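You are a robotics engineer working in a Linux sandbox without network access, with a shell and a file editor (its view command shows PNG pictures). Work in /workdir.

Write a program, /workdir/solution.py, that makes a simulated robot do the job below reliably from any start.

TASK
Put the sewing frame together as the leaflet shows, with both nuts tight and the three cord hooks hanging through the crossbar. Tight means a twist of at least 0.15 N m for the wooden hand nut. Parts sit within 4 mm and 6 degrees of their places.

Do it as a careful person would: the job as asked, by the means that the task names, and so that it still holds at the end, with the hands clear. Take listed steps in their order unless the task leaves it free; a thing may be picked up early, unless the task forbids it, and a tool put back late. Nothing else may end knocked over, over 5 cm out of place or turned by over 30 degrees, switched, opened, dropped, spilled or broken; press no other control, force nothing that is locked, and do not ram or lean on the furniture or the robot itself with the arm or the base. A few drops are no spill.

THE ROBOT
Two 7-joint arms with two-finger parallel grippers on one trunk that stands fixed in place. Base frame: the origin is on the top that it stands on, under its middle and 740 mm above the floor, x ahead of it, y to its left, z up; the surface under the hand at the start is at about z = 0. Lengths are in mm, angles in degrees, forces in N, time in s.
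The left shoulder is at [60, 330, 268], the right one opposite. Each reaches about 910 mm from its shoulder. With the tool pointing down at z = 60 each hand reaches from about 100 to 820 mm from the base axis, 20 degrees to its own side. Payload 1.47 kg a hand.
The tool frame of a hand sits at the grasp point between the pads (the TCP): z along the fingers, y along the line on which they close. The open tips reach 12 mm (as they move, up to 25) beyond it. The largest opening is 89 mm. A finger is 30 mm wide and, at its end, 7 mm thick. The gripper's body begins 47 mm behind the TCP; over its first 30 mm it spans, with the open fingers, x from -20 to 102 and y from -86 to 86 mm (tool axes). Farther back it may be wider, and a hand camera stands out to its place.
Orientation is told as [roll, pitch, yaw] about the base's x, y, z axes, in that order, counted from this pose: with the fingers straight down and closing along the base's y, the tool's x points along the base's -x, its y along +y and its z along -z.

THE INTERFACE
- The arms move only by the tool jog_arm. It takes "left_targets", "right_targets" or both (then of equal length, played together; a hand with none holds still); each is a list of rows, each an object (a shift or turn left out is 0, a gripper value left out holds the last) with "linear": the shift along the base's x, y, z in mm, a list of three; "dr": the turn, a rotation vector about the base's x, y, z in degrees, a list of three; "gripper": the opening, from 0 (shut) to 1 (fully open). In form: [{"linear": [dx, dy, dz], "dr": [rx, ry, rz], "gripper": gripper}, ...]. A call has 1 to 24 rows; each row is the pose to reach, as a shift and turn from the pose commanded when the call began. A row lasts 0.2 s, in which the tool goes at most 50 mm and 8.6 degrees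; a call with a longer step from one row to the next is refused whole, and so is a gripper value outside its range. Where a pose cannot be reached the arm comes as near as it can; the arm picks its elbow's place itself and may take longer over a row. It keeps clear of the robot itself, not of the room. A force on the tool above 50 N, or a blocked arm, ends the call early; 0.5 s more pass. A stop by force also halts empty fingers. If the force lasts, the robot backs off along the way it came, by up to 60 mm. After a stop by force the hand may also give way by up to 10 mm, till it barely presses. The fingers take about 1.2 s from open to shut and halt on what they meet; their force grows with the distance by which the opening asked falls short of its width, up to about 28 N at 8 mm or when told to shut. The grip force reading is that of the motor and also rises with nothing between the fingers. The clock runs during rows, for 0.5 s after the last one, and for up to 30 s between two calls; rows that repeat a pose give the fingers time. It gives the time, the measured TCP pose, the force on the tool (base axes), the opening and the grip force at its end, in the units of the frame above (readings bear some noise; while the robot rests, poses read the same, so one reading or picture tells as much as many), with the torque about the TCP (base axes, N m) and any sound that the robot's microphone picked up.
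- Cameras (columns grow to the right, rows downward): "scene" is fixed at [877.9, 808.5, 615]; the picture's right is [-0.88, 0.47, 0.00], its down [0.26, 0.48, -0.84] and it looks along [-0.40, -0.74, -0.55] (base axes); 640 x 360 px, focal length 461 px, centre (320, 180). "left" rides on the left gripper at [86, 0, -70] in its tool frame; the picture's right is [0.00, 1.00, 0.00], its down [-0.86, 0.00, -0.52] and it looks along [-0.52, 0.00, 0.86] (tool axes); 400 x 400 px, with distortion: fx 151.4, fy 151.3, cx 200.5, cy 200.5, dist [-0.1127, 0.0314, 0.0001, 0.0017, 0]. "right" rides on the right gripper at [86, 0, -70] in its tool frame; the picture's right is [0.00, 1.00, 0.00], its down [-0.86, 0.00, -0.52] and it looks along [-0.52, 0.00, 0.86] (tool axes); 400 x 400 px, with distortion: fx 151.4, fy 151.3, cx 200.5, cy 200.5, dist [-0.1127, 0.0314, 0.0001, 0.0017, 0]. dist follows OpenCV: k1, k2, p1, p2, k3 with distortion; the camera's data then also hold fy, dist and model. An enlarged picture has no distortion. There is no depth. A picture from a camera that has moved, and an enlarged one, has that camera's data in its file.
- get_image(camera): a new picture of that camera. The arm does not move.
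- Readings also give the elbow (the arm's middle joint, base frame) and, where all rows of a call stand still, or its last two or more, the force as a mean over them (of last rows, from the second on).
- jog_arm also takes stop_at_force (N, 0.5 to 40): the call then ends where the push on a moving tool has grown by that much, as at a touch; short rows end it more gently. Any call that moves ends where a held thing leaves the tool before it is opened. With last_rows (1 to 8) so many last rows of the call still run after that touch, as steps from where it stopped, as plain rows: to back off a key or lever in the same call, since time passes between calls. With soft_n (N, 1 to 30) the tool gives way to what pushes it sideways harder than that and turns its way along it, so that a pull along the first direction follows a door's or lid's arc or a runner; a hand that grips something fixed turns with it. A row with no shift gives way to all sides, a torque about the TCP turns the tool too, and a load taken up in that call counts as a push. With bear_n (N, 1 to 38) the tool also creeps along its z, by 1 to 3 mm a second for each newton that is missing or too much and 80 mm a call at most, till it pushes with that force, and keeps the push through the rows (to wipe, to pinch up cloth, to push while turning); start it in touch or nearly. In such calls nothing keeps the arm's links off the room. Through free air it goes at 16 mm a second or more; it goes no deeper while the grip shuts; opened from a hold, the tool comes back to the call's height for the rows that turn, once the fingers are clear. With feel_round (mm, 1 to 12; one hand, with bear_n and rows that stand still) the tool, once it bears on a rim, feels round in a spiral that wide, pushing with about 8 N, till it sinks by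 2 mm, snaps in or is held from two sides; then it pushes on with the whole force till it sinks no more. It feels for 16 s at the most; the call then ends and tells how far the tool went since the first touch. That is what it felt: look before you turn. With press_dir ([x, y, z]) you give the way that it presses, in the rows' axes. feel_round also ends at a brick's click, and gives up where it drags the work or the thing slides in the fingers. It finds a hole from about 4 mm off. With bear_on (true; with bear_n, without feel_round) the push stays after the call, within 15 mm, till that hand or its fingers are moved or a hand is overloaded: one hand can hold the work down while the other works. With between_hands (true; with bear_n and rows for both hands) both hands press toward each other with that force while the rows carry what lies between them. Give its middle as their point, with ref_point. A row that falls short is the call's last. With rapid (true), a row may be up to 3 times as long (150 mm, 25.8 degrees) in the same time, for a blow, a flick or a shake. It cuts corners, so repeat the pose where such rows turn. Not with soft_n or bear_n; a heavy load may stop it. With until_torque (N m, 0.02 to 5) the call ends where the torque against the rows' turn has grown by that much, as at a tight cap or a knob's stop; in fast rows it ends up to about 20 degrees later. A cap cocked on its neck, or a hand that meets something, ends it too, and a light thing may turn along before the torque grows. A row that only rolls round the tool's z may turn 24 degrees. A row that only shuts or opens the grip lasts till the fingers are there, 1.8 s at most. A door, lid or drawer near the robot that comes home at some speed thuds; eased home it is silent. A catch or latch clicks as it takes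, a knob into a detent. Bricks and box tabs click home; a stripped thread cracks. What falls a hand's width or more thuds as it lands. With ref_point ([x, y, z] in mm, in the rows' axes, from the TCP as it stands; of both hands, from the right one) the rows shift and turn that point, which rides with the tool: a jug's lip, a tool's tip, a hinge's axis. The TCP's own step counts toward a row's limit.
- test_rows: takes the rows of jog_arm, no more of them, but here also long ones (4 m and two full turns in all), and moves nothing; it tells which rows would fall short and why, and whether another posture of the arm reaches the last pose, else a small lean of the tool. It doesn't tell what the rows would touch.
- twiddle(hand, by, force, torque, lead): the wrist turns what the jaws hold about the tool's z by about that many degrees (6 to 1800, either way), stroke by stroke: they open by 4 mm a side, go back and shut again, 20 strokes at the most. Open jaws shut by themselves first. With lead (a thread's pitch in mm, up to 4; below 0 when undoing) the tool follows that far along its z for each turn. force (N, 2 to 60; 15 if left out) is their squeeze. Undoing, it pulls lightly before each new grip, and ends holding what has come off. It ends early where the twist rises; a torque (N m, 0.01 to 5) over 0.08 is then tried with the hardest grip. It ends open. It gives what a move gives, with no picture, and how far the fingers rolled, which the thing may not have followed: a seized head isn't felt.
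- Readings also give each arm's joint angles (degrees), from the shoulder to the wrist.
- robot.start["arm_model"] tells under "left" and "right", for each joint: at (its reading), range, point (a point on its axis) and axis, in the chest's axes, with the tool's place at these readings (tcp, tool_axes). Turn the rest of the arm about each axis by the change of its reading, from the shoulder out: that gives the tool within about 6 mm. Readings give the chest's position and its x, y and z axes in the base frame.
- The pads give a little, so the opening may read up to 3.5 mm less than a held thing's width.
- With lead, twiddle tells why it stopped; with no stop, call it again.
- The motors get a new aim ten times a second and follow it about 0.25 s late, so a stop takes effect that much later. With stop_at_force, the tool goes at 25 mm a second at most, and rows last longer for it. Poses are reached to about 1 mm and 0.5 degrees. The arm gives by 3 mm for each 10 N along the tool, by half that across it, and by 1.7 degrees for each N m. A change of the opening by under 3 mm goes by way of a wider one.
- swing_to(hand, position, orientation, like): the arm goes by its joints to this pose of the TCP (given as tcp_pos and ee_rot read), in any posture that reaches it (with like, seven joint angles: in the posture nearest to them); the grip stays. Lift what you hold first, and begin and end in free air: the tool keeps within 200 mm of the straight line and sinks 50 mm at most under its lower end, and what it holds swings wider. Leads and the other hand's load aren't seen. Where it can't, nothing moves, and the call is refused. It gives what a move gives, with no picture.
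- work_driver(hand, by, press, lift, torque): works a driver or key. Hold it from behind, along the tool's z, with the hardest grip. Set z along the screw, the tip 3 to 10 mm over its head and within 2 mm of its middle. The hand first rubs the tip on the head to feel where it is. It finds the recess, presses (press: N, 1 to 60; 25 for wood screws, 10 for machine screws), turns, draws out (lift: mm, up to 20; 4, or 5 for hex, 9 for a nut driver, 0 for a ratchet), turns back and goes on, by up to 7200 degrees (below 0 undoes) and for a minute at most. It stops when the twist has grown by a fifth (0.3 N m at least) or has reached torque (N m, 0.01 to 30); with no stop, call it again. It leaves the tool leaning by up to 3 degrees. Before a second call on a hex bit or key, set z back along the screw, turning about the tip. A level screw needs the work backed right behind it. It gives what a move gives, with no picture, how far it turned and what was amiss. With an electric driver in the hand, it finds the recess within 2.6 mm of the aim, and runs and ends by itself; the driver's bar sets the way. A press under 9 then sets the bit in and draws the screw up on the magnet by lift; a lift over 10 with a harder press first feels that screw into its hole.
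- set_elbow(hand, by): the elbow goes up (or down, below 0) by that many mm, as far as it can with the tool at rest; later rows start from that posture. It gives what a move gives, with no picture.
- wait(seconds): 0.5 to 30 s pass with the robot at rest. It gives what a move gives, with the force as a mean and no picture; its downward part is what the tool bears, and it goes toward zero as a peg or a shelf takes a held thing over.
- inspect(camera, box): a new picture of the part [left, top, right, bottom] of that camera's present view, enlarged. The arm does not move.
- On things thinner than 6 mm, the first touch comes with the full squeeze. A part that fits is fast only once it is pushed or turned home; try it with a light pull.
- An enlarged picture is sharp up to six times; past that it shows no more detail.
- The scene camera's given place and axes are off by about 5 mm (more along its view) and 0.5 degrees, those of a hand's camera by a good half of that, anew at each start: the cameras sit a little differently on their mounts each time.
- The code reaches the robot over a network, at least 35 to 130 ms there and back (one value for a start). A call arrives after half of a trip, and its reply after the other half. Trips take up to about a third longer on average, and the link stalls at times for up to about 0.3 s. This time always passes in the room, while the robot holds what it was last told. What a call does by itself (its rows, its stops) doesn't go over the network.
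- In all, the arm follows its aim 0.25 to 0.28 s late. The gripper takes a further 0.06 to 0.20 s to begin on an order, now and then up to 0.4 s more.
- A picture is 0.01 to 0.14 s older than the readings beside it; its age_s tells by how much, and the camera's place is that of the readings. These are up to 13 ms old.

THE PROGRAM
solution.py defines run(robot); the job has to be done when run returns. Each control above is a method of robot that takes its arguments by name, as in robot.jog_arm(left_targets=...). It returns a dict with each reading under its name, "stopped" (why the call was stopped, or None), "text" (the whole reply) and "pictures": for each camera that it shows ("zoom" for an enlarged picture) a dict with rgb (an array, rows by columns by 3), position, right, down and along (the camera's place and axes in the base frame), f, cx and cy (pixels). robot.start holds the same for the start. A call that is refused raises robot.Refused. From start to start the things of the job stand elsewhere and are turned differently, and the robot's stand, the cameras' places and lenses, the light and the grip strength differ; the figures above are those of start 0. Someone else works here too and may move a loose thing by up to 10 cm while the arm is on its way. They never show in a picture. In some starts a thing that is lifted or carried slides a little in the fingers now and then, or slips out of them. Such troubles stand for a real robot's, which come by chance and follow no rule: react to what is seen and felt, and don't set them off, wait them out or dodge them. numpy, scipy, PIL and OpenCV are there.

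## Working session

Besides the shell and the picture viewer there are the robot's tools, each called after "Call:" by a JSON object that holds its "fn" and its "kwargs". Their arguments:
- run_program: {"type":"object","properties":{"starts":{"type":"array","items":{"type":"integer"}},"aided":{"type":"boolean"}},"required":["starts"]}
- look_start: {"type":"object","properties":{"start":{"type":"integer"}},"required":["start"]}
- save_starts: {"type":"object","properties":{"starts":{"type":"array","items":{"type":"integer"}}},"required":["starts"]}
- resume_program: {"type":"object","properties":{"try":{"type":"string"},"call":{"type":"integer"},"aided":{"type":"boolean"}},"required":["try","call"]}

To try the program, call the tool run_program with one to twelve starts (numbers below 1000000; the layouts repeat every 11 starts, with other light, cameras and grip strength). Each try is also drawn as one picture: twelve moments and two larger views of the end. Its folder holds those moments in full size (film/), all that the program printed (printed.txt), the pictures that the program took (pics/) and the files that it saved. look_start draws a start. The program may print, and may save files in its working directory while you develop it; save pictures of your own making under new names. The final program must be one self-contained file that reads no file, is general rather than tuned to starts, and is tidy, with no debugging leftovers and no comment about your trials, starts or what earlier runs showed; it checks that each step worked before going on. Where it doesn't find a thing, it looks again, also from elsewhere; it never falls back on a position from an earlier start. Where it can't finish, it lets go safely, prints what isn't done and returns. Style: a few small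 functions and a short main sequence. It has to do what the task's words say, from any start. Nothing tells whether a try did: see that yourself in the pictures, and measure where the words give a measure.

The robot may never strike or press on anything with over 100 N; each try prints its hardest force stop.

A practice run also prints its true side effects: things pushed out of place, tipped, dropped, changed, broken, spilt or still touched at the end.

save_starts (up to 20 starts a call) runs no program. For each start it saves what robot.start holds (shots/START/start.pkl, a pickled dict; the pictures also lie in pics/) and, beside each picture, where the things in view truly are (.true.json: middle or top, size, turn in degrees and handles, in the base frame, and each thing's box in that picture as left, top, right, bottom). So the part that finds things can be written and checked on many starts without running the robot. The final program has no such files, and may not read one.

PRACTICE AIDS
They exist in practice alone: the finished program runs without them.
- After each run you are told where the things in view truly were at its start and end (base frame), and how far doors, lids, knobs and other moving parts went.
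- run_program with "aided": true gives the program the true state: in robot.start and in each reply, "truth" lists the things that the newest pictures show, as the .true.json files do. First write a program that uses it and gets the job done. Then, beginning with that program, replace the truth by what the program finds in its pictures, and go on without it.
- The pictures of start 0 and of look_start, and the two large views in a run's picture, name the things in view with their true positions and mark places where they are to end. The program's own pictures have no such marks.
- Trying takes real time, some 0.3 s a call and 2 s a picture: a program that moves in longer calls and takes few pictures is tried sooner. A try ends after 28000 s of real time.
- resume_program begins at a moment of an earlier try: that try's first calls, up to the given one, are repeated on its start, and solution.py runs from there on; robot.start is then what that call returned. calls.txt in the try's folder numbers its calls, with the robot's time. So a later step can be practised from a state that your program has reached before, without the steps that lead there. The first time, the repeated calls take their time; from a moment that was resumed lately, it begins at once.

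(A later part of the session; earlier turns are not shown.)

```bash
cd /workdir/dev && cat p3_job.py | head -420
```

```text
# ---------------------------------------------------------------- the bench

@dataclass(eq=False)
class Part:
    kind: Kind
    pose: np.ndarray
    seated: bool = False
    lost: bool = False
    strayed: bool = False       # it has been dropped or moved, and may be turned any way
    home: np.ndarray = None     # where it may be set down again, once it has been picked up
    fetches: int = 0            # how often a hand has set out for it

    def corners(self):
        return box(self.kind.size)

    def filling(self):
        size = np.array(self.kind.size)
        ticks = [np.linspace(low, low + 1, int(length / 15) + 2) for low, length in zip((-0.5, -0.5, 0), size)]
        return np.array(list(product(*ticks))) * size

    def squared(self):
        """The pose that it takes between upright fingers, which roll a tilted strip or bar level."""
        middle, roll = pose(UP * self.kind.size[2] / 2), np.degrees(np.arctan2(self.pose[2, 0], self.pose[2, 2]))
        return self.pose @ middle @ pose(pitch=roll * (self.kind.period == 180)) @ inv(middle)

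    def heights(self, points, margin):
        """The height of its top under each point, or 0."""
        corners = placed(self.pose, self.corners())
        flat = pose(self.pose[:3, 3], yaw_of(self.pose))
        outline, local = placed(inv(flat), corners)[:, :2], placed(inv(flat), points)[..., :2]
        over = np.all((local > outline.min(axis=0) - margin) & (local < outline.max(axis=0) + margin), axis=-1)
        return over * corners[:, 2].max()


COUNTS = {BED: 1, BAR: 1, RACK: 1, STAND: 1, STRIP: 1, COLLAR: 2, NUT: 2}


def detect(view, kind, z, centre, half, guesses=()):
    """Scores and poses of what looks like a kind of part near a point, the surest first."""
    cell = 2.5 if kind is BED else 1.5 if half > 60 else 1.0
    around = rim(rectangle(kind.size[0] + 24, kind.size[1] + 24), BOARD_TOP - z, gap=10)[:, :3]
    turns = np.linspace(-1, 1, 7) * 300 / norm(kind.size[:2]) if kind.period else [0]
    nearby = [pose((x, y, 0), turn) for x, y, turn in product((-cell, 0, cell), (-cell, 0, cell), turns)]
    swept = [T for score, T in sweep(view, kind, z, centre, half, cell) if score > kind.least]
    found = []
    for T in [T for T in [*guesses, *swept] if has_tint(view, kind, T)][:8]:
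        T = best_of([view], kind.edges, T @ np.array(nearby), 0.8)
        T = refine([view], kind.edges, T, (5, 5, 0, 0, 0, 5 if kind.period else 0), (1.5, 0.7, 0.4))
        red, green, _ = view.sample(view.project(placed(T, around))).T
        unseen = 1 - view.shows(placed(T, kind.top[:, :3])).mean()
        if agreement([view], kind.edges, T) > 0.55:
            found.append((match([view], kind.edges, [T], 0.4)[0] + 0.2 * np.mean(green > red) - 0.25 * unseen, T))
    return sorted(found, key=lambda f: -f[0])


class Bench:
    """The two hands and what is known of the things before them."""

    def __init__(self, robot):
        self.hands = [Hand(robot, side) for side in ("left", "right")]
        self.parts, self.active = [], None

    def of(self, kind, seated=None):
        return [p for p in self.parts if kind in (p.kind, p.kind.stands) and seated in (None, p.seated)]

    def other(self, hand):
        return self.hands[hand is self.hands[0]]

    @property
    def bed(self):
        return self.of(BED)[0]

    def lift_needed(self, hand, T, margin, opening=None, ignoring=None):
        """How far a hand at pose T would have to rise to stand above everything near it."""
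        points = placed(T, hand.outline(opening))
        tops = [p.heights(points, margin) for p in self.parts if p not in (hand.part, ignoring) and not p.lost]
        return (np.max([*tops, np.zeros(len(points))], axis=0) - points[:, 2]).max()

    def travel(self, hand, goal):
        """Take a hand to a pose, over everything on the way; it feels its way down between things."""
        self.use(hand)
        start = hand.aim
        step = step_to(start, goal)
        step[5] += 360 * round((180 + wrapped(yaw_of(goal) - 180) - hand.yaw() - step[5]) / 360)
        count = int(max(norm(step[:2]) / 25, norm(step[3:]) / 7)) + 1
        way = [nudged(start, step * i / count) for i in range(count)] + [goal]
        z, cramped = np.array([T[2, 3] for T in way]), max(self.lift_needed(hand, goal, 15), 0)
        if count > 1:
            gap = 35 if hand.part else 15
            floor = 50 + gap - min(placed(T, hand.outline())[:, 2].min() - T[2, 3] for T in (start, goal))
            z = np.array([max(T[2, 3] + max(self.lift_needed(hand, T, 20) + gap, 0), floor) for T in way])
        apart = abs(np.subtract.outer(range(count + 1), range(count + 1)))
        way = [raised(T, top - T[2, 3]) for T, top in zip(way, (z - 20 * np.maximum(apart - 1, 0)).max(axis=1))]
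        hand.go(*way, raised(goal, cramped), pace=35)
        if cramped and hand.press(-UP * cramped, 6, 5):
            raise Trouble(f"something is in the {hand.side} hand's way")

    def hover(self, hand, goal):
        """Take a hand to a pose to look from: higher if it must stay clear, nearer if the arm is too short."""
        x, y, z = goal[:3, 3]
        for point in np.linspace((max(x, 350), y, z), (420, 330 * hand.sign, z), 30):
            T = pose(point - goal[:3, 3]) @ goal
            T = raised(T, max(self.lift_needed(hand, T, 15) + 12, 0))
            if not hand.overreach(T):
                break
        self.travel(hand, T)

    def use(self, hand):
        """Only one hand at a time is over the work."""
        if self.active is not hand:
            self.park()
            self.active = hand

    def park(self):
        hand = self.active
        if hand:
            self.travel(hand, tool_pose((390, 400 * hand.sign, 340), 180))
            hand.swing(hand.pose()[:3, 3])
            self.active = None

    def get_ready(self):
        for hand in self.hands:
            hand.rise(360)
        for hand in sorted(self.hands, key=lambda h: -h.sign * h.aim[1, 3]):
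            hand.swing((420, 330 * hand.sign, 360))

    def is_vacant(self, part, T):
        """Whether a part could stand at pose T, on the open bench and without being inside another."""
        spine = placed(T, [(0, y * part.kind.size[1], 0) for y in (-0.3, 0, 0.3)])
        others = [p for p in self.parts if p is not part and not p.lost and all(h.part is not p for h in self.hands)
                  and p.kind.holds is not (part.kind.stands or part.kind)]
        free = part.seated or part.kind is BED or all((p.heights(spine, 5) < spine[:, 2] + 10).all() for p in others)
        return free and (T[0, 3] > NEAREST or not part.kind.stands)

    def survey(self):
        """Find every part, looking from further places while some are missing."""
        for x, y, z in [(420, 330, 360), (470, 190, 340), (400, 230, 330), (500, 400, 300)]:
            views = []
            for hand in self.hands:
                hand.go(tool_pose((x, y * hand.sign, z), 180))
                for centre in [(450, hand.sign * 110, 20), (450, hand.sign * 370, 20)]:
                    view = hand.look(placed(pose(centre), box((340, 400, 0))), 0)
                    views.append((hand, view, centre))
            for kind in COUNTS:
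                self.enlist(kind, views)
            missing = [kind.name for kind, count in COUNTS.items() if len(self.of(kind)) < count]
            if not missing:
                return
        raise Trouble("not found: " + ", ".join(missing))

    def enlist(self, kind, views):
        """Enter the parts of a kind that the views show and that enlarged pictures bear out."""
        count = COUNTS[kind]
        if len(self.of(kind)) == count:
            return
        found = [(*f, hand) for hand, view, centre in views for f in detect(view, kind, kind.rest, centre, 250)]
        for _, T, hand in sorted(found, key=lambda f: -f[0])[:2 * count + 4]:
            part = Part(kind, T)
            if len(self.of(kind)) < count and self.is_vacant(part, T) and self.sight(hand, part, 20):
                base = pose(part.pose[:3, 3], wrapped(yaw_of(part.pose), 180))
                contents = [Part(kind.holds, base @ pose((0, y, kind.holds.rest - kind.rest))) for y in kind.holes]
                if sum(self.sight(hand, content, 10) for content in contents) >= len(contents) / 2:
                    self.parts += [part, *contents]

    def look(self, hand, part, points, margin):
        """An enlarged picture of points on a part, with what is known to stand in the way."""
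        view = hand.look(points, margin)
        for holder in self.hands:
            if holder.part:
                holder.part.pose = holder.pose() @ holder.grasp
        view.solids = [solid for each in self.hands for solid in each.solids()]
        view.solids += [(p.pose, core) for p in self.parts if p is not part and not p.lost for core in p.kind.solid]
        view.own = part.kind.solid if part.kind.hidden and not part.lost else []
        for other in self.parts:
            if part.lost and not other.lost and max(part.kind.size) > 100:
                view.blot(other.kind.edges, other.pose)
        return view

    def sight(self, hand, part, within):
        """Look for a part near where it was; tells whether it was seen, and notes its pose."""
        kind, T = part.kind, part.pose
        view = self.look(hand, part, placed(T, part.corners()), within + 5)
        found = detect(view, kind, T[2, 3], T[:3, 3], within + norm(kind.size[:2]) / 2 + 8, [T])
        best = found[0][0] if found and kind is BED else 0      # a shifted bed still half fits its old place
        found = [F for score, F in found if score > max(kind.sure, best - 0.1)
                 and norm(F[:2, 3] - T[:2, 3]) < 1.5 * within and self.is_vacant(part, F)]
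        if not found:
            return False
        F = found[0] @ pose(yaw=kind.period * round(wrapped(yaw_of(T) - yaw_of(found[0])) / kind.period)
                            if kind.period else yaw_of(T) - yaw_of(found[0]))
        self.note(part, F)
        return True

    def note(self, part, T):
        """Enter a part's new pose; what is built on the bed goes along with it."""
        for other in self.parts:
            if part.kind is BED and other.seated:
                other.pose = T @ inv(part.pose) @ other.pose
        part.pose, part.lost = T, False

    def locate(self, hand, part, yaw=180.0, height=70.0):
        """Measure a part's pose from above it, searching for it if it is not where it was."""
        for _ in range(3):
            if not part.lost:
                self.hover(hand, tool_pose(placed(part.pose, UP * (part.kind.size[2] + height)), yaw))
                if self.sight(hand, part, 15):
                    return
            self.search(hand, part)
        raise Trouble(f"the {part.kind.name} cannot be made out")

    def guesses(self, view, part, centre, half):
        """How a lost part may stand or lie on the table, the board or the bed, the likeliest first."""
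        standing, found = part.kind.stands or part.kind, []
        for kind in [standing, *[kind for kind in LYING if kind.stands is standing]]:
            for z in [kind.rest] if kind is BED else {kind.rest, 0, BOARD_TOP, BOARD_TOP + BED_TOP}:
                found += [(score, Part(kind, T)) for score, T in detect(view, kind, z, centre, half)
                          if self.is_vacant(Part(kind, T), T) and (z < BED_TOP or self.bed.heights(T[:3, 3], 40))]
        return [guess for _, guess in sorted(found, key=lambda f: -f[0])]

    def search(self, hand, part):
        """Find a part that was moved or dropped, looking from further places if need be."""
        last, part.lost = part.pose[:2, 3], True
        area = box((384, 384, 0) if part.kind is BED else (240, 240, 0))
        for aside in [(0, 0), (60, -70), (-30, 70), (0, -220), (0, 220)]:
            centre, tried = np.r_[last + aside, BOARD_TOP], []
            self.hover(hand, tool_pose(centre + UP * 270, 180))
            view = self.look(hand, part, area + centre, 40)
            for guess in self.guesses(view, part, centre, 200):
                if len(tried) < 4 and all(norm(guess.pose[:2, 3] - spot) > 25 for spot in tried):
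                    tried.append(guess.pose[:2, 3])
                    hand = min(self.hands, key=lambda h: h.reach(guess.pose[:3, 3]) - 100 * (h is self.active))
                    if self.pin_down(hand, part, guess):
                        return
        raise Trouble(f"the {part.kind.name} is nowhere to be seen")

    def pin_down(self, hand, part, guess):
        """Look at a guess closely from three sides; tells whether the lost part is there, and notes how it rests."""
        views, middle = [], placed(guess.pose, UP * guess.kind.size[2])
        for yaw in (110, 180, 250):
            self.hover(hand, tool_pose(middle + UP * 110, yaw))
            views.append(self.look(hand, part, placed(guess.pose, guess.corners()), 30))
        others = self.guesses(views[1], part, middle, max(guess.kind.size[:2]) / 2 + 30)
        fits = [fit for each in [guess, *others[:5]] for fit in self.fits(views, each.kind, each.pose)]
        if fits:
            (_, part.kind, T), part.strayed = max(fits, key=lambda fit: fit[0]), True
            self.note(part, T)
        return bool(fits)

    def fits(self, views, kind, guess):
        """Scores and poses near a guess that the views bear out; a level one is preferred."""
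        level = refine(views, kind.edges, guess, (5, 5, 0, 0, 0, 5 if kind.period else 0))
        for bonus, T in [(1, level)] if kind is BED else [(0.04, level), (0, settle(views, kind, guess))]:
            score = match(views, kind.edges, [T], 0.4)[0] + bonus
            plausible = T[2, 2] > 0.7 and any(has_tint(view, kind, T) for view in views) and has_ends(views, kind, T)
            if plausible and score > max(kind.sure, 0.4) and self.is_vacant(Part(kind, T), T):
                yield score, kind, T

    def calibrate(self, hand):
        """Find the camera's error on its mount from views of the bed taken from three sides."""
        for _ in range(3):
            self.locate(hand, self.bed, height=170)
            views, row = [], placed(self.bed.pose, (ROW_X, 0, BED_TOP))
            for yaw, height in [(90, 150), (180, 80), (270, 150), (180, 260)]:
                self.hover(hand, tool_pose(row + UP * height, yaw))
                views.append(hand.look(placed(self.bed.pose, self.bed.corners())))
                hand.carriers.append(inv(hand.reading()) @ views[-1].told)
            T = fit_mount(views, hand.mount, fit_mount(views, hand.mount, self.bed.pose))
            if min(agreement([view], BED.top, T) for view in views) > 0.8:
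                self.bed.pose = T
                return
            hand.mount[:] = 0
        raise Trouble(f"the {hand.side} camera could not be calibrated")

    def add_fixtures(self):
        """Enter the rests that the crossbar is laid out on, and the board that bears them."""
        bar = self.of(BAR)[0]
        self.sight(self.active, bar, 15)
        base = pose((*bar.pose[:2, 3], 0), wrapped(yaw_of(bar.pose), 180))
        self.parts += [Part(REST, base @ pose((0, y, BOARD_TOP))) for y in (-REST_Y, REST_Y)]
        self.parts.append(Part(BOARD, base @ pose((-REST_X, 0, 0))))


def fit_mount(views, mount, bed):
    """Set `mount` so that all views agree on one pose of the bed, and give that pose."""
    def errors(values):
        mount[:] = values[:6]
        T = nudged(bed, np.r_[values[6:8], 0, 0, 0, values[8]])
        spin = views[0].told[2, :3] @ mount[3:]     # views from one spot cannot tell this from a turn of the bed
        doubts = np.r_[mount / [4, 4, 4, 0.5, 0.5, 0.5], 200 * spin]
        return np.concatenate([misses(view, T, t) for view, t in zip(views, traces)] + [doubts])

    shifts = [pose((x, y, 0)) @ bed for x, y in product(np.arange(-15, 16, 1.5), repeat=2)]
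    starts = [refine([view], BED.top, best_of([view], BED.top, shifts), (9, 9, 9, 1, 1, 2)) for view in views]
    traces = [trace(view, BED.top, T, 0.6) for view, T in zip(views, starts)]
    values = optimize.least_squares(errors, np.r_[mount, 0, 0, 0], loss="soft_l1", f_scale=0.3).x
    errors(values)
    return nudged(bed, np.r_[values[6:8], 0, 0, 0, values[8]])


# ---------------------------------------------------------------- picking up

@dataclass
class Grip:
    height: float           # of the tool's origin over the part's underside
    width: float
    turns: tuple            # of the hand against the part
    shifts: tuple = (0,)    # along the part, where its middle is crowded
    sunk: float = 0.0       # how deep the part sits in its holder
    lean: float = 0.0       # of the part as it lies

    def pose(self, shift, turn, tilt=0):
        """The hand's pose in the part's frame; `tilt` leans it about the line on which the fingertips close."""
        tips = pose(UP * (self.height - TIP + abs(tilt) / 6.5), turn, tilt)
        return pose((0, shift, 0), roll=self.lean) @ tips @ tool_pose(UP * TIP, 0)


GRIPS = {STRIP: Grip(36, 12, (90, 270), (0, -25, 25, -48, 48)),
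         POST: Grip(190, 12, (195, 165, 225, 135, 15), sunk=TENON),
         COLLAR: Grip(26.5, 36, (180, 150, 210, 120, 240, 90, 270)),
         BAR: Grip(25, 26, (90, 270), (0, -25, 25)),
         NUT: Grip(28, 34, (0, 60, 120, 180, 240, 300)),
         HOOK: Grip(76, 20, (101, 259), sunk=HOOK_DROP),
         LYING_STRIP: Grip(27, 22, (90, 270), (-60, 60)),
         LYING_BAR: Grip(34, 14, (90, 270), (-45, 45)),
         LYING_POST: Grip(27, 19, (90, 270), (-10, -35, 10)),
         **{kind: Grip(28, 4.5, (90, 270), (1.7,), lean=9) for kind in [*LYING_HOOKS, UPENDED_HOOK]}}
GRIPS.update({kind: GRIPS[kind.stands] for kind in ON_EDGE})
MEETING = (450, 0, 380)     # where one hand passes a part to the other
OPEN_X = 512.0              # the board lies open this far out, beyond the bed


def choose_hand(bench, part, goal):
    """The hand nearer to a part, unless only the other can also reach its place."""
    def strain(hand):
        placer = bench.other(hand) if part.kind.stands else hand
        here, there = hand.reach(placed(part.pose, UP * (part.kind.size[2] + 70))), placer.reach((*goal[:2, 3], 300))
        return 20 * max(here - ARM_SPAN, there - ARM_SPAN, 0) + here + placer.reach(goal[:3, 3]) / 2
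    return min(bench.hands, key=strain)


def ranked_grips(bench, hand, part):
    """Poses of the hand against a part and openings to come down with, those with the most room first."""
    grip, base, ranked = GRIPS[part.kind], part.squared(), []
    tilts = (0, 10, -10, 20, -20) if part.strayed and part.kind in (NUT, COLLAR) else (0,)
    leeway = 25 if grip.sunk else 8      # the hand's outline and the parts' boxes are generous
    for shift, turn, tilt, spare in product(grip.shifts, grip.turns, tilts, (18, 10)):
        on_part, opening = grip.pose(shift, turn, tilt), grip.width + spare
        T = base @ on_part
        if T[2, 2] < -0.88 and bench.lift_needed(hand, T, 2, opening, part) < leeway:
            crowding = sum(bench.lift_needed(hand, T, margin, opening, part) > 2 for margin in (1, 3, 6, 10, 16))
            twist = abs(wrapped(yaw_of(T) - 180 - 5 * hand.sign))
            strain = twist + 10 * max(twist - 125, 0) + 3 * abs(shift) + 15 * abs(tilt) + hand.overreach(T)
            ranked.append((100 * crowding + strain - 15 * opening, on_part, opening))
    return [choice[1:] for choice in sorted(ranked, key=lambda choice: choice[0])]


def is_lengthwise(part, way):
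    """Whether a shift runs along a part that is much longer than wide."""
    outline = part.kind.size[:2]
    return max(outline) > 2 * min(outline) and abs(way @ part.pose[:3, np.argmax(outline)]) > 20


def ways_out(bench, hand, part, lengths):
    """Shifts for a part that push nothing and end well inside the board, those that make the most room first."""
    points, grip = placed(part.pose, part.filling()), GRIPS[part.kind]
    grips = [part.squared() @ grip.pose(shift, turn) for shift, turn in product(grip.shifts, grip.turns)]
    others, middle = [p for p in bench.parts if p is not part and not p.lost], points.mean(axis=0)

    def is_free(way):
        inside = [sum((p.heights(points + way * share, -2) > points[:, 2] + 2).mean() for p in others)
                  for share in np.linspace(0, 1, 5)]
        return max(inside) < inside[0] + 0.05 and bench.of(BOARD)[0].heights(middle + way, -35) > 0

    def cost(way):
        crowding = min(sum(bench.lift_needed(hand, pose(way) @ T, margin, grip.width + 18, part) > 0
                           for margin in (2, 8, 15)) for T in grips)
        return crowding, is_lengthwise(part, way), round(norm(way)), abs(middle[0] + way[0] - OPEN_X)
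    axes = pose(yaw=yaw_of(part.pose if part.kind.period >= 180 else bench.bed.pose))
    ways = [placed(axes, (x, y, 0)) for length in lengths for x, y in polygon(length, 8)]
    return sorted(filter(is_free, ways), key=cost)


def poise_fingertips(bench, hand, part, strokes):
    """Bring the shut fingertips over the first of some strokes that is clear all along; gives its spot and way."""
    for spot, way in strokes:
        broadside_first = wrapped(np.degrees(np.arctan2(way[1], way[0])) + np.array([90, 270, 0, 180]))
        yaws = [180 + turn for turn in broadside_first if abs(turn) < 110]
        for margin, lean, side, yaw in product((10, 2), (0, 20, 35), (0, 45, -45, 90, -90, 180), yaws):
            T = pose(spot, side, lean) @ tool_pose(UP * TIP, yaw - side)
            if all(bench.lift_needed(hand, pose(at) @ T, margin, 0, part) < 0 for at in np.linspace(0, way, 5)):
                hand.set_fingers(0)
                bench.travel(hand, raised(T, 40))
                return spot, way
    raise Trouble(f"there is no room to grip the {part.kind.name}")


def make_grippable(bench, hand, part):
    """Push a fallen part over or into the open from its side, or else draw it with the fingertips pressed on it."""
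    flat, top = part.kind in (NUT, COLLAR), placed(part.pose, part.corners())[:, 2].max()
    ways = ways_out(bench, hand, part, (55, 115, 175) if flat else (55,))
    pushes = [(placed(part.pose, UP * (6 if flat else 26)) - 40 * unit(way), way + 15 * unit(way))
              for way in ways if (flat or part.kind in ON_END) and not is_lengthwise(part, way)]
    spots = placed(part.pose, np.outer((1, 0, -0.7), np.mean(part.kind.probes, axis=0)))    # a hook's head comes first
    drags = [((x, y, top), way) for way in ways[:3] for x, y, _ in spots]
    spot, way = poise_fingertips(bench, hand, part, pushes + drags)
    if spot[2] < top:
        if hand.press(-UP * 40, 4, 4):
            hand.press(UP * 4, 10)
        hand.press(way, 5, 4)
    elif hand.press(-UP * 65, 3, 3):
        hand.follow([pose(way) @ hand.aim], 4, bear_n=5, press_dir=[0, 0, -1], stop_at_force=9)
    hand.rise(280)
    hand.set_fingers(50)
    part.pose, part.lost = pose(0.6 * way) @ part.pose, True


def close_on(hand, part, T, width):
    """Feel the way to pose T and shut the fingers on a part of this width; tells whether it is held."""
```

```bash
cd /workdir/dev && sed -n 420,840p p3_job.py
```

```text
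    """Feel the way to pose T and shut the fingers on a part of this width; tells whether it is held."""
    opening = hand["width"]
    if hand.press(T[:3, 3] - hand.pose()[:3, 3], 6, 4):
        return False
    hand.steer((0, 0, 0), T[:3, 3], 0.6)
    hand.set_fingers(0)
    if abs(hand["width"] - width) > 3.5:
        hand.set_fingers(opening)
        return False
    hand.part, hand.hold_width = part, hand["width"]
    hand.grasp = inv(hand.pose()) @ part.pose
    hand.grasp[1, 3] = (inv(T) @ part.pose)[1, 3]
    return True


def pick(bench, hand, part):
    """Grip a part from above, with another grip if the first one fails."""
    failures = 0
    for _ in range(5):
        choices = [] if part.lost else ranked_grips(bench, hand, part)
        bench.locate(hand, part, yaw_of(part.pose @ choices[0][0]) if choices else 180)
        choices = ranked_grips(bench, hand, part)[:4]
        propped = part.kind in ON_END or (part.kind in LYING_HOOKS and part.pose[2, 2] < 0.997)
        if propped or not choices or (part.strayed and failures == 2):
            make_grippable(bench, hand, part)
            failures = 0
            continue
        on_part, opening = choices[failures % len(choices)]
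        before, T = part.pose, part.squared() @ on_part
        over = placed(before, part.corners())[:, 2].max() + TIP - T[2, 3]
        hand.set_fingers(opening)
        bench.travel(hand, raised(T, max(over, bench.lift_needed(hand, T, 3, opening, part)) + 4))
        if bench.sight(hand, part, 10) and norm(step_to(before, part.pose)) < 4:
            part.pose = part.squared()
            if close_on(hand, part, part.pose @ on_part, GRIPS[part.kind].width):
                part.home = part.pose
                return draw_out(hand)
            failures += 1
            hand.shift(UP * 50)
    part.lost = True
    raise Trouble(f"the {part.kind.name} could not be gripped")


def draw_out(hand):
    """Lift the held part out of its stand or rack, easing it free where it catches."""
    start, sunk = hand.aim, GRIPS[hand.part.kind].sunk
    for aside in [(0, 0), (0, 0), (1, 0), (-1, 0), (0, 2), (0, -2)]:
        if not sunk or not hand.press(start[:3, 3] + (*aside, sunk + 7) - hand.aim[:3, 3], 8, 3):
            return
        hand.press(np.r_[start[:2, 3] - hand.aim[:2, 3], -3], 8)
    hand.press(start[:3, 3] - hand.aim[:3, 3], 8)
    hand.let_go()
    raise Trouble("the part is caught in its holder")


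def plan_meeting(giver, taker):
    """The giver's yaw, the standing frame of its lying part in that part's own, and the taker's grip on it."""
    kind, plans = giver.part.kind, []
    grip = GRIPS[kind.stands]
    for yaw, spin, shift, turn in product((90, 180, 270), range(0, 360, kind.period), grip.shifts[:3], grip.turns):
        frame, on_part = pose(yaw=spin) @ kind.frame, grip.pose(shift, turn)
        off = step_to(taker.slanted(MEETING, 180), giver.slanted(MEETING, yaw) @ giver.grasp @ frame @ on_part)
        plans.append((norm(off[3:]) - abs(off[0]) / 10, (yaw, frame, on_part)))
    return min(plans, key=lambda plan: plan[0])[1]


def hand_over(bench, giver):
    """Stand up a part that was picked up on its side: the other hand takes it, in the air, by its top."""
    part, taker = giver.part, bench.other(giver)
    yaw, frame, on_part = plan_meeting(giver, taker)
    width, back = GRIPS[part.kind.stands].width, pose(-UP * 70)
    taker.set_fingers(max(30, width + 12))
    bench.travel(giver, tool_pose(MEETING, yaw))
    giver.go(giver.slanted(MEETING, yaw))
    try:
        taker.go(giver.pose() @ giver.grasp @ frame @ on_part @ back)
        corners = placed(giver.pose() @ giver.grasp, part.corners())
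        views = [bench.look(hand, part, corners, 20) for hand in (taker, giver)]
        part.pose = refine(views, part.kind.edges, part.pose, (2, 2, 2, 1.5, 1.5, 1.5)) @ frame
        taker.go(part.pose @ on_part @ back)
        if not close_on(taker, part, part.pose @ on_part, width):
            raise Trouble(f"the {part.kind.name} could not be taken over")
        part.kind, part.home, bench.active = part.kind.stands, bench.bed.pose @ pose((-45, 0, BED_TOP)), taker
        giver.let_go()
    finally:
        for hand in (bench.other(bench.active), bench.active):
            hand.go(hand.aim @ back, tool_pose((420, 330 * hand.sign, 450), 180))


def fit_held(views, kind, tool, grasp, slides):
    """The pose of a held part. It may have slid along the fingers or tipped between the pads."""
    edges, pads = np.vstack([kind.edges, *kind.hidden]), tool @ pose((0, 0, 18))
    held = inv(pads) @ tool @ grasp
    degree = np.degrees(1 / norm(placed(held, box(kind.size)), axis=1).max())       # moves the far end by 1 mm
    leans = product(np.arange(-12, 12.1, 0.75), (-1.5, 0, 1.5)) if kind.hidden else [(0, 0)]
    poses = [pads @ pose(pitch=a * degree, roll=b * degree) @ pose((x, 0, z)) @ held
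             for (a, b), x, z in product(leans, (-1.5, 0, 1.5), slides)]
    fits = []
    for T in (tool @ grasp, best_of(views, edges, poses, 0.7)):
        slid = abs((inv(tool) @ T)[2, 3] - grasp[2, 3]) > 1.5
        spread = (1, 0.5, float(slid), 0.15, 1.7 * degree if kind.hidden else 0.3, 0.3 if kind.period else 0)
        T = refine(views, edges, T, spread, (1.2, 0.7, 0.4), tool)
        fits.append((match(views, edges, [T], 0.4)[0] - 0.05 * slid, T))
    return max(fits, key=lambda fit: fit[0])[1]


def swivelled(views, tool, T):
    """An upright's pose T, turned about its axis if its tenon plainly shows a turn."""
    edges = np.vstack([POST.edges, *POST.hidden])
    fits = [refine(views, edges, T @ pose(yaw=turn), (1, 0.5, 0, 0.3, 1, 3), (1.0, 0.5, 0.4), tool)
            for turn in range(-42, 46, 6)]
    return max([T, *fits], key=lambda F: match(views, edges[edges[:, 2] < 17], [F], 0.25)[0] - 0.1 * (F is not T))


def measure_grasp(bench, hand, slides):
    """See how the held part sits in the fingers."""
    part, T = hand.part, hand.pose() @ hand.grasp
    views = [bench.look(hand, part, placed(T, points), 18) for points in part.kind.details or [part.corners()]]
    if part.kind is HOOK and part.strayed:
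        hand.grasp = hand.grasp @ pose(yaw=wire_turn(views[0], T))
    part.pose = fit_held(views, part.kind, hand.pose(), hand.grasp, slides)
    if part.kind is POST:
        part.pose = swivelled(views, hand.pose(), part.pose)
    before, hand.grasp = hand.grasp, inv(hand.pose()) @ part.pose
    if part.kind is HOOK:       # the head's distance shows poorly, but it is known not to shift across the pads
        gripped, seen = [placed(grasp, UP * (HOOK_DROP + HOOK_LENGTH) / 2) for grasp in (before, hand.grasp)]
        ray = seen - hand.carrier()[:3, 3]
        hand.grasp = pose(ray * (gripped - seen)[0] / ray[0]) @ hand.grasp


# ---------------------------------------------------------------- putting in place

@dataclass
class Place:
    kind: Kind
    y: float                # along the bed's row of holes
    z: float                # of the part's underside, over the bed's underside
    depth: float            # how far the part goes down once it has entered
    part: Part = None       # what has been put there ...
    seat: np.ndarray = None     # ... and the pose at which it is to sit
    done: bool = False


POST_FOOT = BED_TOP - TENON
COLLAR_SEAT = POST_FOOT + SHOULDER
BAR_SEAT = COLLAR_SEAT + COLLAR_HEIGHT
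NUT_SEAT = BAR_SEAT + BAR_HEIGHT
POST_TOP = POST_FOOT + POST_LENGTH
THREAD = 9.5            # a nut meets the thread this far above its seat
SNUG_TORQUE = 0.32      # N m: twice what the leaflet asks, yet less than would turn the bed


def leaflet_steps():
    pair = (POST_Y, -POST_Y)
    return [Place(STRIP, 0, BED_TOP - GROOVE_DEPTH, GROOVE_DEPTH),
            *[Place(POST, y, POST_FOOT, TENON) for y in pair],
            *[Place(COLLAR, y, COLLAR_SEAT, POST_TOP - COLLAR_SEAT) for y in pair],
            Place(BAR, 0, BAR_SEAT, POST_TOP - BAR_SEAT),
            *[Place(NUT, y, NUT_SEAT, POST_TOP - NUT_SEAT) for y in pair[::-1]],
            *[Place(HOOK, y, NUT_SEAT - HOOK_DROP, HOOK_DROP) for y in (-SLOT_Y, 0, SLOT_Y)]]


def planned(bench, place):
    return bench.bed.pose @ pose((ROW_X, place.y, place.z))


def held_at(hand, T):
    """The hand's pose that has the held part at pose T, or at a turn of it that is as good."""
    kind = hand.part.kind
    period = {POST: 90, HOOK: 360, COLLAR: 30}.get(kind, kind.period)
    poses = [T @ pose(yaw=turn) @ inv(hand.grasp) for turn in np.arange(0, 360, period)]
    return min(poses, key=lambda P: abs(wrapped(yaw_of(P) - 180)) + 0.2 * abs(wrapped(yaw_of(P) - yaw_of(hand.aim)))
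               + 3 * hand.overreach(P))


def height_over(hand, goal):
    """How far the highest corner of the held part's underside is above its goal."""
    return placed(hand.pose() @ hand.grasp, hand.part.corners()[::2])[:, 2].max() - goal[2, 3]


def hold_over(bench, hand, spot):
    """Hold the part at a point of the bed's frame, and see from there, or else from higher up, where the bed is."""
    bench.hover(hand, held_at(hand, bench.bed.pose @ pose(spot)))
    if not bench.sight(hand, bench.bed, 8):
        bench.locate(hand, bench.bed, 180, 200)
        bench.hover(hand, held_at(hand, bench.bed.pose @ pose(spot)))


def feel_slide(bench, hand, place):
    """Touch the bed with the held part, to feel how far it has slid along the fingers."""
    spot = np.array([-15, 0.8 * place.y, BED_TOP])
    hold_over(bench, hand, spot + UP * 40)
    if not hand.press(-UP * 70, 4, 4):
        raise Trouble("the bed cannot be felt")
    slide = height_over(hand, bench.bed.pose @ pose(spot)) - 0.2
    if abs(slide) > 1.5:
        hand.grasp = pose(UP * slide) @ hand.grasp
    hand.press(UP * 20, 15, 4)


def post_tip(bench, hand, y):
    """Where the tip of a seated upright is; it leans a little in its hole."""
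    upright = bench.bed.pose @ pose((ROW_X, y, POST_FOOT))
    post = min(bench.of(POST), key=lambda p: norm(p.pose[:3, 3] - upright[:3, 3]))
    view = bench.look(hand, post, placed(upright, [UP * SHOULDER, UP * POST_LENGTH]), 16)
    leans = [upright @ pose(pitch=a, roll=b) for a, b in product(np.linspace(-1.2, 1.2, 13), repeat=2)]
    T = refine([view], POST_TIP, best_of([view], POST_TIP, leans, 0.4), (0, 0, 0, 1, 1, 0), (0.8, 0.5, 0.4))
    return placed(T if agreement([view], POST_TIP, T) > 0.5 else upright, UP * POST_LENGTH)


def measure_place(bench, hand, place):
    """Bring the held part near its place, long parts over the plain board, and measure both afresh."""
    kind, bar, felt = place.kind, bench.of(BAR)[0], place.kind in (STRIP, POST)
    if felt:
        feel_slide(bench, hand, place)
    if kind in (NUT, HOOK) and abs(hand.aim[1, 3] - place.seat[1, 3]) > 60:     # carry it round the frame, not over it
        for y, z in [(hand.aim[1, 3], 160), (place.seat[1, 3], 305)]:
            bench.hover(hand, tool_pose((OPEN_X, y, z), yaw_of(hand.aim)))
    x, z = {STRIP: (62, 25), POST: (66, 20), BAR: (60, 25), HOOK: (78, 30)}.get(kind, (0, 45))
    hold_over(bench, hand, (ROW_X + x, place.y, place.z + place.depth + z))
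    measure_grasp(bench, hand, [0] if felt else np.arange(-8, 10.1))
    goal = planned(bench, place)
    if kind in (COLLAR, NUT):
        goal[:2, 3] = post_tip(bench, hand, place.y)[:2]
    if kind is HOOK and bench.sight(hand, bar, 8):      # the crossbar has a little play on the uprights
        slot = placed(bar.pose, (0, place.y * np.sign(bar.pose[:3, 1] @ goal[:3, 1]), 0))
        goal = pose((*slot[:2], goal[2, 3]), yaw_of(goal) + wrapped(yaw_of(bar.pose) - yaw_of(goal), 180))
    return goal


def sink(hand, goal, depth):
    """Press the held part down, harder once it has entered; tells whether it came to rest on its goal."""
    if hand.press(-UP * 9, 4, 1.2) and height_over(hand, goal) > depth - 1.5:
        return False
    for force in (5, 8, 11):
        if not hand.press(-UP * (height_over(hand, goal) + 12), force, 2.5):
            return False
        if height_over(hand, goal) < 1.5:
            break
    return height_over(hand, goal) < {STRIP: 2, NUT: 4}.get(hand.part.kind, 9)      # it may slide in the fingers


def insert(bench, hand, goal, depth):
    """Lower the held part, which enters `depth` above its goal, aiming a little aside after each miss."""
    bench.travel(hand, held_at(hand, raised(goal, depth + 16)))
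    hand.steer(hand.grasp[:3, 3], goal[:3, 3] + UP * (depth + 16), 1.0)
    if hand.press(-UP * 12, 5, 3):
        return False
    for aside in [(0, 0), (0, 0), *polygon(1.3, 6)[[3, 0, 2, 5, 4, 1]], *polygon(2.25, 12)[1::2]]:
        hand.steer(hand.grasp[:3, 3], goal[:3, 3] + (*aside, depth + 4), 0.5)
        if sink(hand, goal, depth):
            return True
        hand.press(UP * (depth + 4 - height_over(hand, goal)), 15, 4)
    return False


def fetch(bench, place):
    """Pick up a part for a place: a dropped one before any other, unless it keeps giving trouble."""
    goal = planned(bench, place)
    part = min(bench.of(place.kind, seated=False),
               key=lambda p: (p.fetches > 3, p.home is None, norm(p.pose[:2, 3] - goal[:2, 3])))
    part.fetches += 1
    if part.lost:
        bench.search(choose_hand(bench, part, goal), part)
    pick(bench, choose_hand(bench, part, goal), part)


def put(bench, place):
    """Fetch a part for a place, unless one is in hand, and put it there."""
    if not bench.active.part:
        fetch(bench, place)
    if bench.active.part.kind.stands:
        hand_over(bench, bench.active)
    hand, part = bench.active, bench.active.part
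    place.seat, short = planned(bench, place), THREAD * (place.kind is NUT)
    try:
        place.seat = measure_place(bench, hand, place)
        if not insert(bench, hand, raised(place.seat, short), place.depth - short):
            raise Trouble(f"the {place.kind.name} does not go into its place")
        hand.let_go()
    finally:
        is_over = norm((hand.pose() @ hand.grasp - place.seat)[:2, 3]) < 25
        if is_over and not hand.part:       # a part that slips out here may well fall into its place
            place.part, part.pose, part.seated, part.lost = part, raised(place.seat, short), True, False


def put_back(bench, hand):
    """Set the held part down again."""
    part, sunk = hand.part, GRIPS[hand.part.kind].sunk
    if not (sunk and insert(bench, hand, part.home, sunk)):
        bench.travel(hand, held_at(hand, raised(part.home, sunk + 25)))
        hand.press(-UP * 90, 5)
    hand.let_go()
    part.pose = part.home
    hand.shift(UP * 55)


def turn_back(hand, point, yaw):
    """With open fingers, stand upright at a point over the nut and turn by whole flats to near this yaw."""
    hand.aim, now = hand.pose(), hand.yaw()
    hand.go(*[tool_pose(point, turn) for turn in np.linspace(now, yaw + wrapped(now - yaw, 60), 4)])


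def snug(hand):
    """Turn the nut on slowly, so that the loose bed stays put; tells whether the twist came up."""
    hand.set_fingers(0)
    rows = [{"dr": [0, 0, -0.75 * (i + 1)]} for i in range(24)]
    tight = False
    for _ in range(2):
        growth = max(SNUG_TORQUE - hand["torque"][2], 0.05)
        tight = tight or "torque" in str(hand.call("jog_arm", **{f"{hand.side}_targets": rows}, until_torque=growth))
    hand.let_go()
    return tight


def tighten(hand, place):
    """Run the nut down its thread, half a turn at a time, until it drags; then twist it; tells if it is tight."""
    height = place.part.pose[2, 3] - place.seat[2, 3]
    for stroke in range(24):
        point = placed(place.seat, UP * (GRIPS[NUT].height + max(height - stroke * PITCH / 2, 0)))
        turn_back(hand, point, 255)
        if hand.call("twiddle", hand=hand.side, by=180, lead=PITCH, torque=0.05):
            turn_back(hand, point, 200)
            if snug(hand):
                turn_back(hand, point, 180)
                return True
    return False


def seen_at(bench, hand, place):
    """The pose of a part that was put in its place, where it may have stuck on the way; None if it is gone."""
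    kind, seat = place.kind, place.seat
    views = [bench.look(hand, place.part, placed(seat, place.part.corners()), 20)]
    turns = np.arange(0, 60, 4) if kind is NUT else [0]
    slopes = np.degrees([-2, 0, 2]) / kind.size[1] if kind in (STRIP, BAR) else [0]     # with one end right down
    fits = []
    for doubt, heights in [(0, [0]), (0.1, np.arange(3, place.depth + 3))]:
        T = best_of(views, kind.edges, [seat @ pose(UP * z, turn, roll=slope * z)
                                        for z, turn, slope in product(heights, turns, slopes)])
        T = refine(views, kind.edges, T, (2, 2, 0.3, 1, 1, 3 if kind.period else 0))
        fits.append((match(views, kind.edges, [T], 0.4)[0] - doubt, T))
    score, T = max(fits, key=lambda fit: fit[0])
    return T if score > {STRIP: 0.66, HOOK: 0.6}.get(kind, 0.37) else None      # the empty groove looks like the strip


def is_home(bench, hand, place):
    """Whether a part sits right down in its place, seen from other sides if need be. Only a nut may stand higher."""
    part = place.part
    hand.rise(place.seat[2, 3] + GRIPS[place.kind].height + 55)
    for yaw in (180, 215, 145) if part.kind in (STRIP, BAR) else (None, 215, 145):      # a slope shows from the side
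        if yaw:
            bench.hover(hand, tool_pose(placed(place.seat, (30, 0, part.kind.size[2] + 70)), yaw))
        T = seen_at(bench, hand, place)
        if T is not None and T[2, 3] - place.seat[2, 3] < 2.5:
            part.pose = place.seat
            return True
    part.pose, part.lost = (place.seat, True) if T is None else (T, False)
    if part.lost or part.kind is not NUT:
        part.seated, place.part = False, None
        raise Trouble(f"the {part.kind.name} does not sit in its place")
    return False


def assemble(bench, place):
    """One step of the leaflet, from where an earlier attempt has left it."""
    if not place.part:
        put(bench, place)
    elif place.kind is NUT:
        is_home(bench, bench.active, place)
        turn = 60 * round((180 - yaw_of(place.part.pose)) / 60)
        bench.active.set_fingers(GRIPS[NUT].width + 18)
        bench.travel(bench.active, place.part.pose @ GRIPS[NUT].pose(0, turn))
    tight = place.kind is not NUT or tighten(bench.active, place)
    place.done = is_home(bench, bench.active, place) and tight
    if not place.done:
        raise Trouble("the hand nut does not draw tight")


def carry_out(bench, place):
    """Do a step, trying again after a mishap; a fresh grip comes late for a part that needs its holder."""
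    for attempt in range(7):
        hand = bench.active
        try:
            if attempt:
                hand.rise(min(hand.aim[2, 3] + 30, 300))
            if hand.part and attempt in ((4,) if GRIPS[hand.part.kind].sunk else (2, 4, 6)):
                put_back(bench, hand)
            return assemble(bench, place)
        except Trouble as trouble:
            print(f"Trying again: {trouble}.")
    raise Trouble(f"the {place.kind.name} could not be put in its place")


def withdraw(bench):
    """Set down whatever is still held and take the hand off the work."""
    with suppress(Trouble):
        if bench.active and bench.active.part:
            put_back(bench, bench.active)
    with suppress(Trouble):
        bench.park()


def run(robot):
    bench, places = Bench(robot), leaflet_steps()
    try:
        bench.get_ready()
        bench.survey()
        for hand in bench.hands[::-1]:
            bench.calibrate(hand)
        bench.add_fixtures()
        for place in places:
            carry_out(bench, place)
    except Trouble as trouble:
        print(f"Giving up: {trouble}. Not done:", ", ".join(place.kind.name for place in places if not place.done))
    withdraw(bench)
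```

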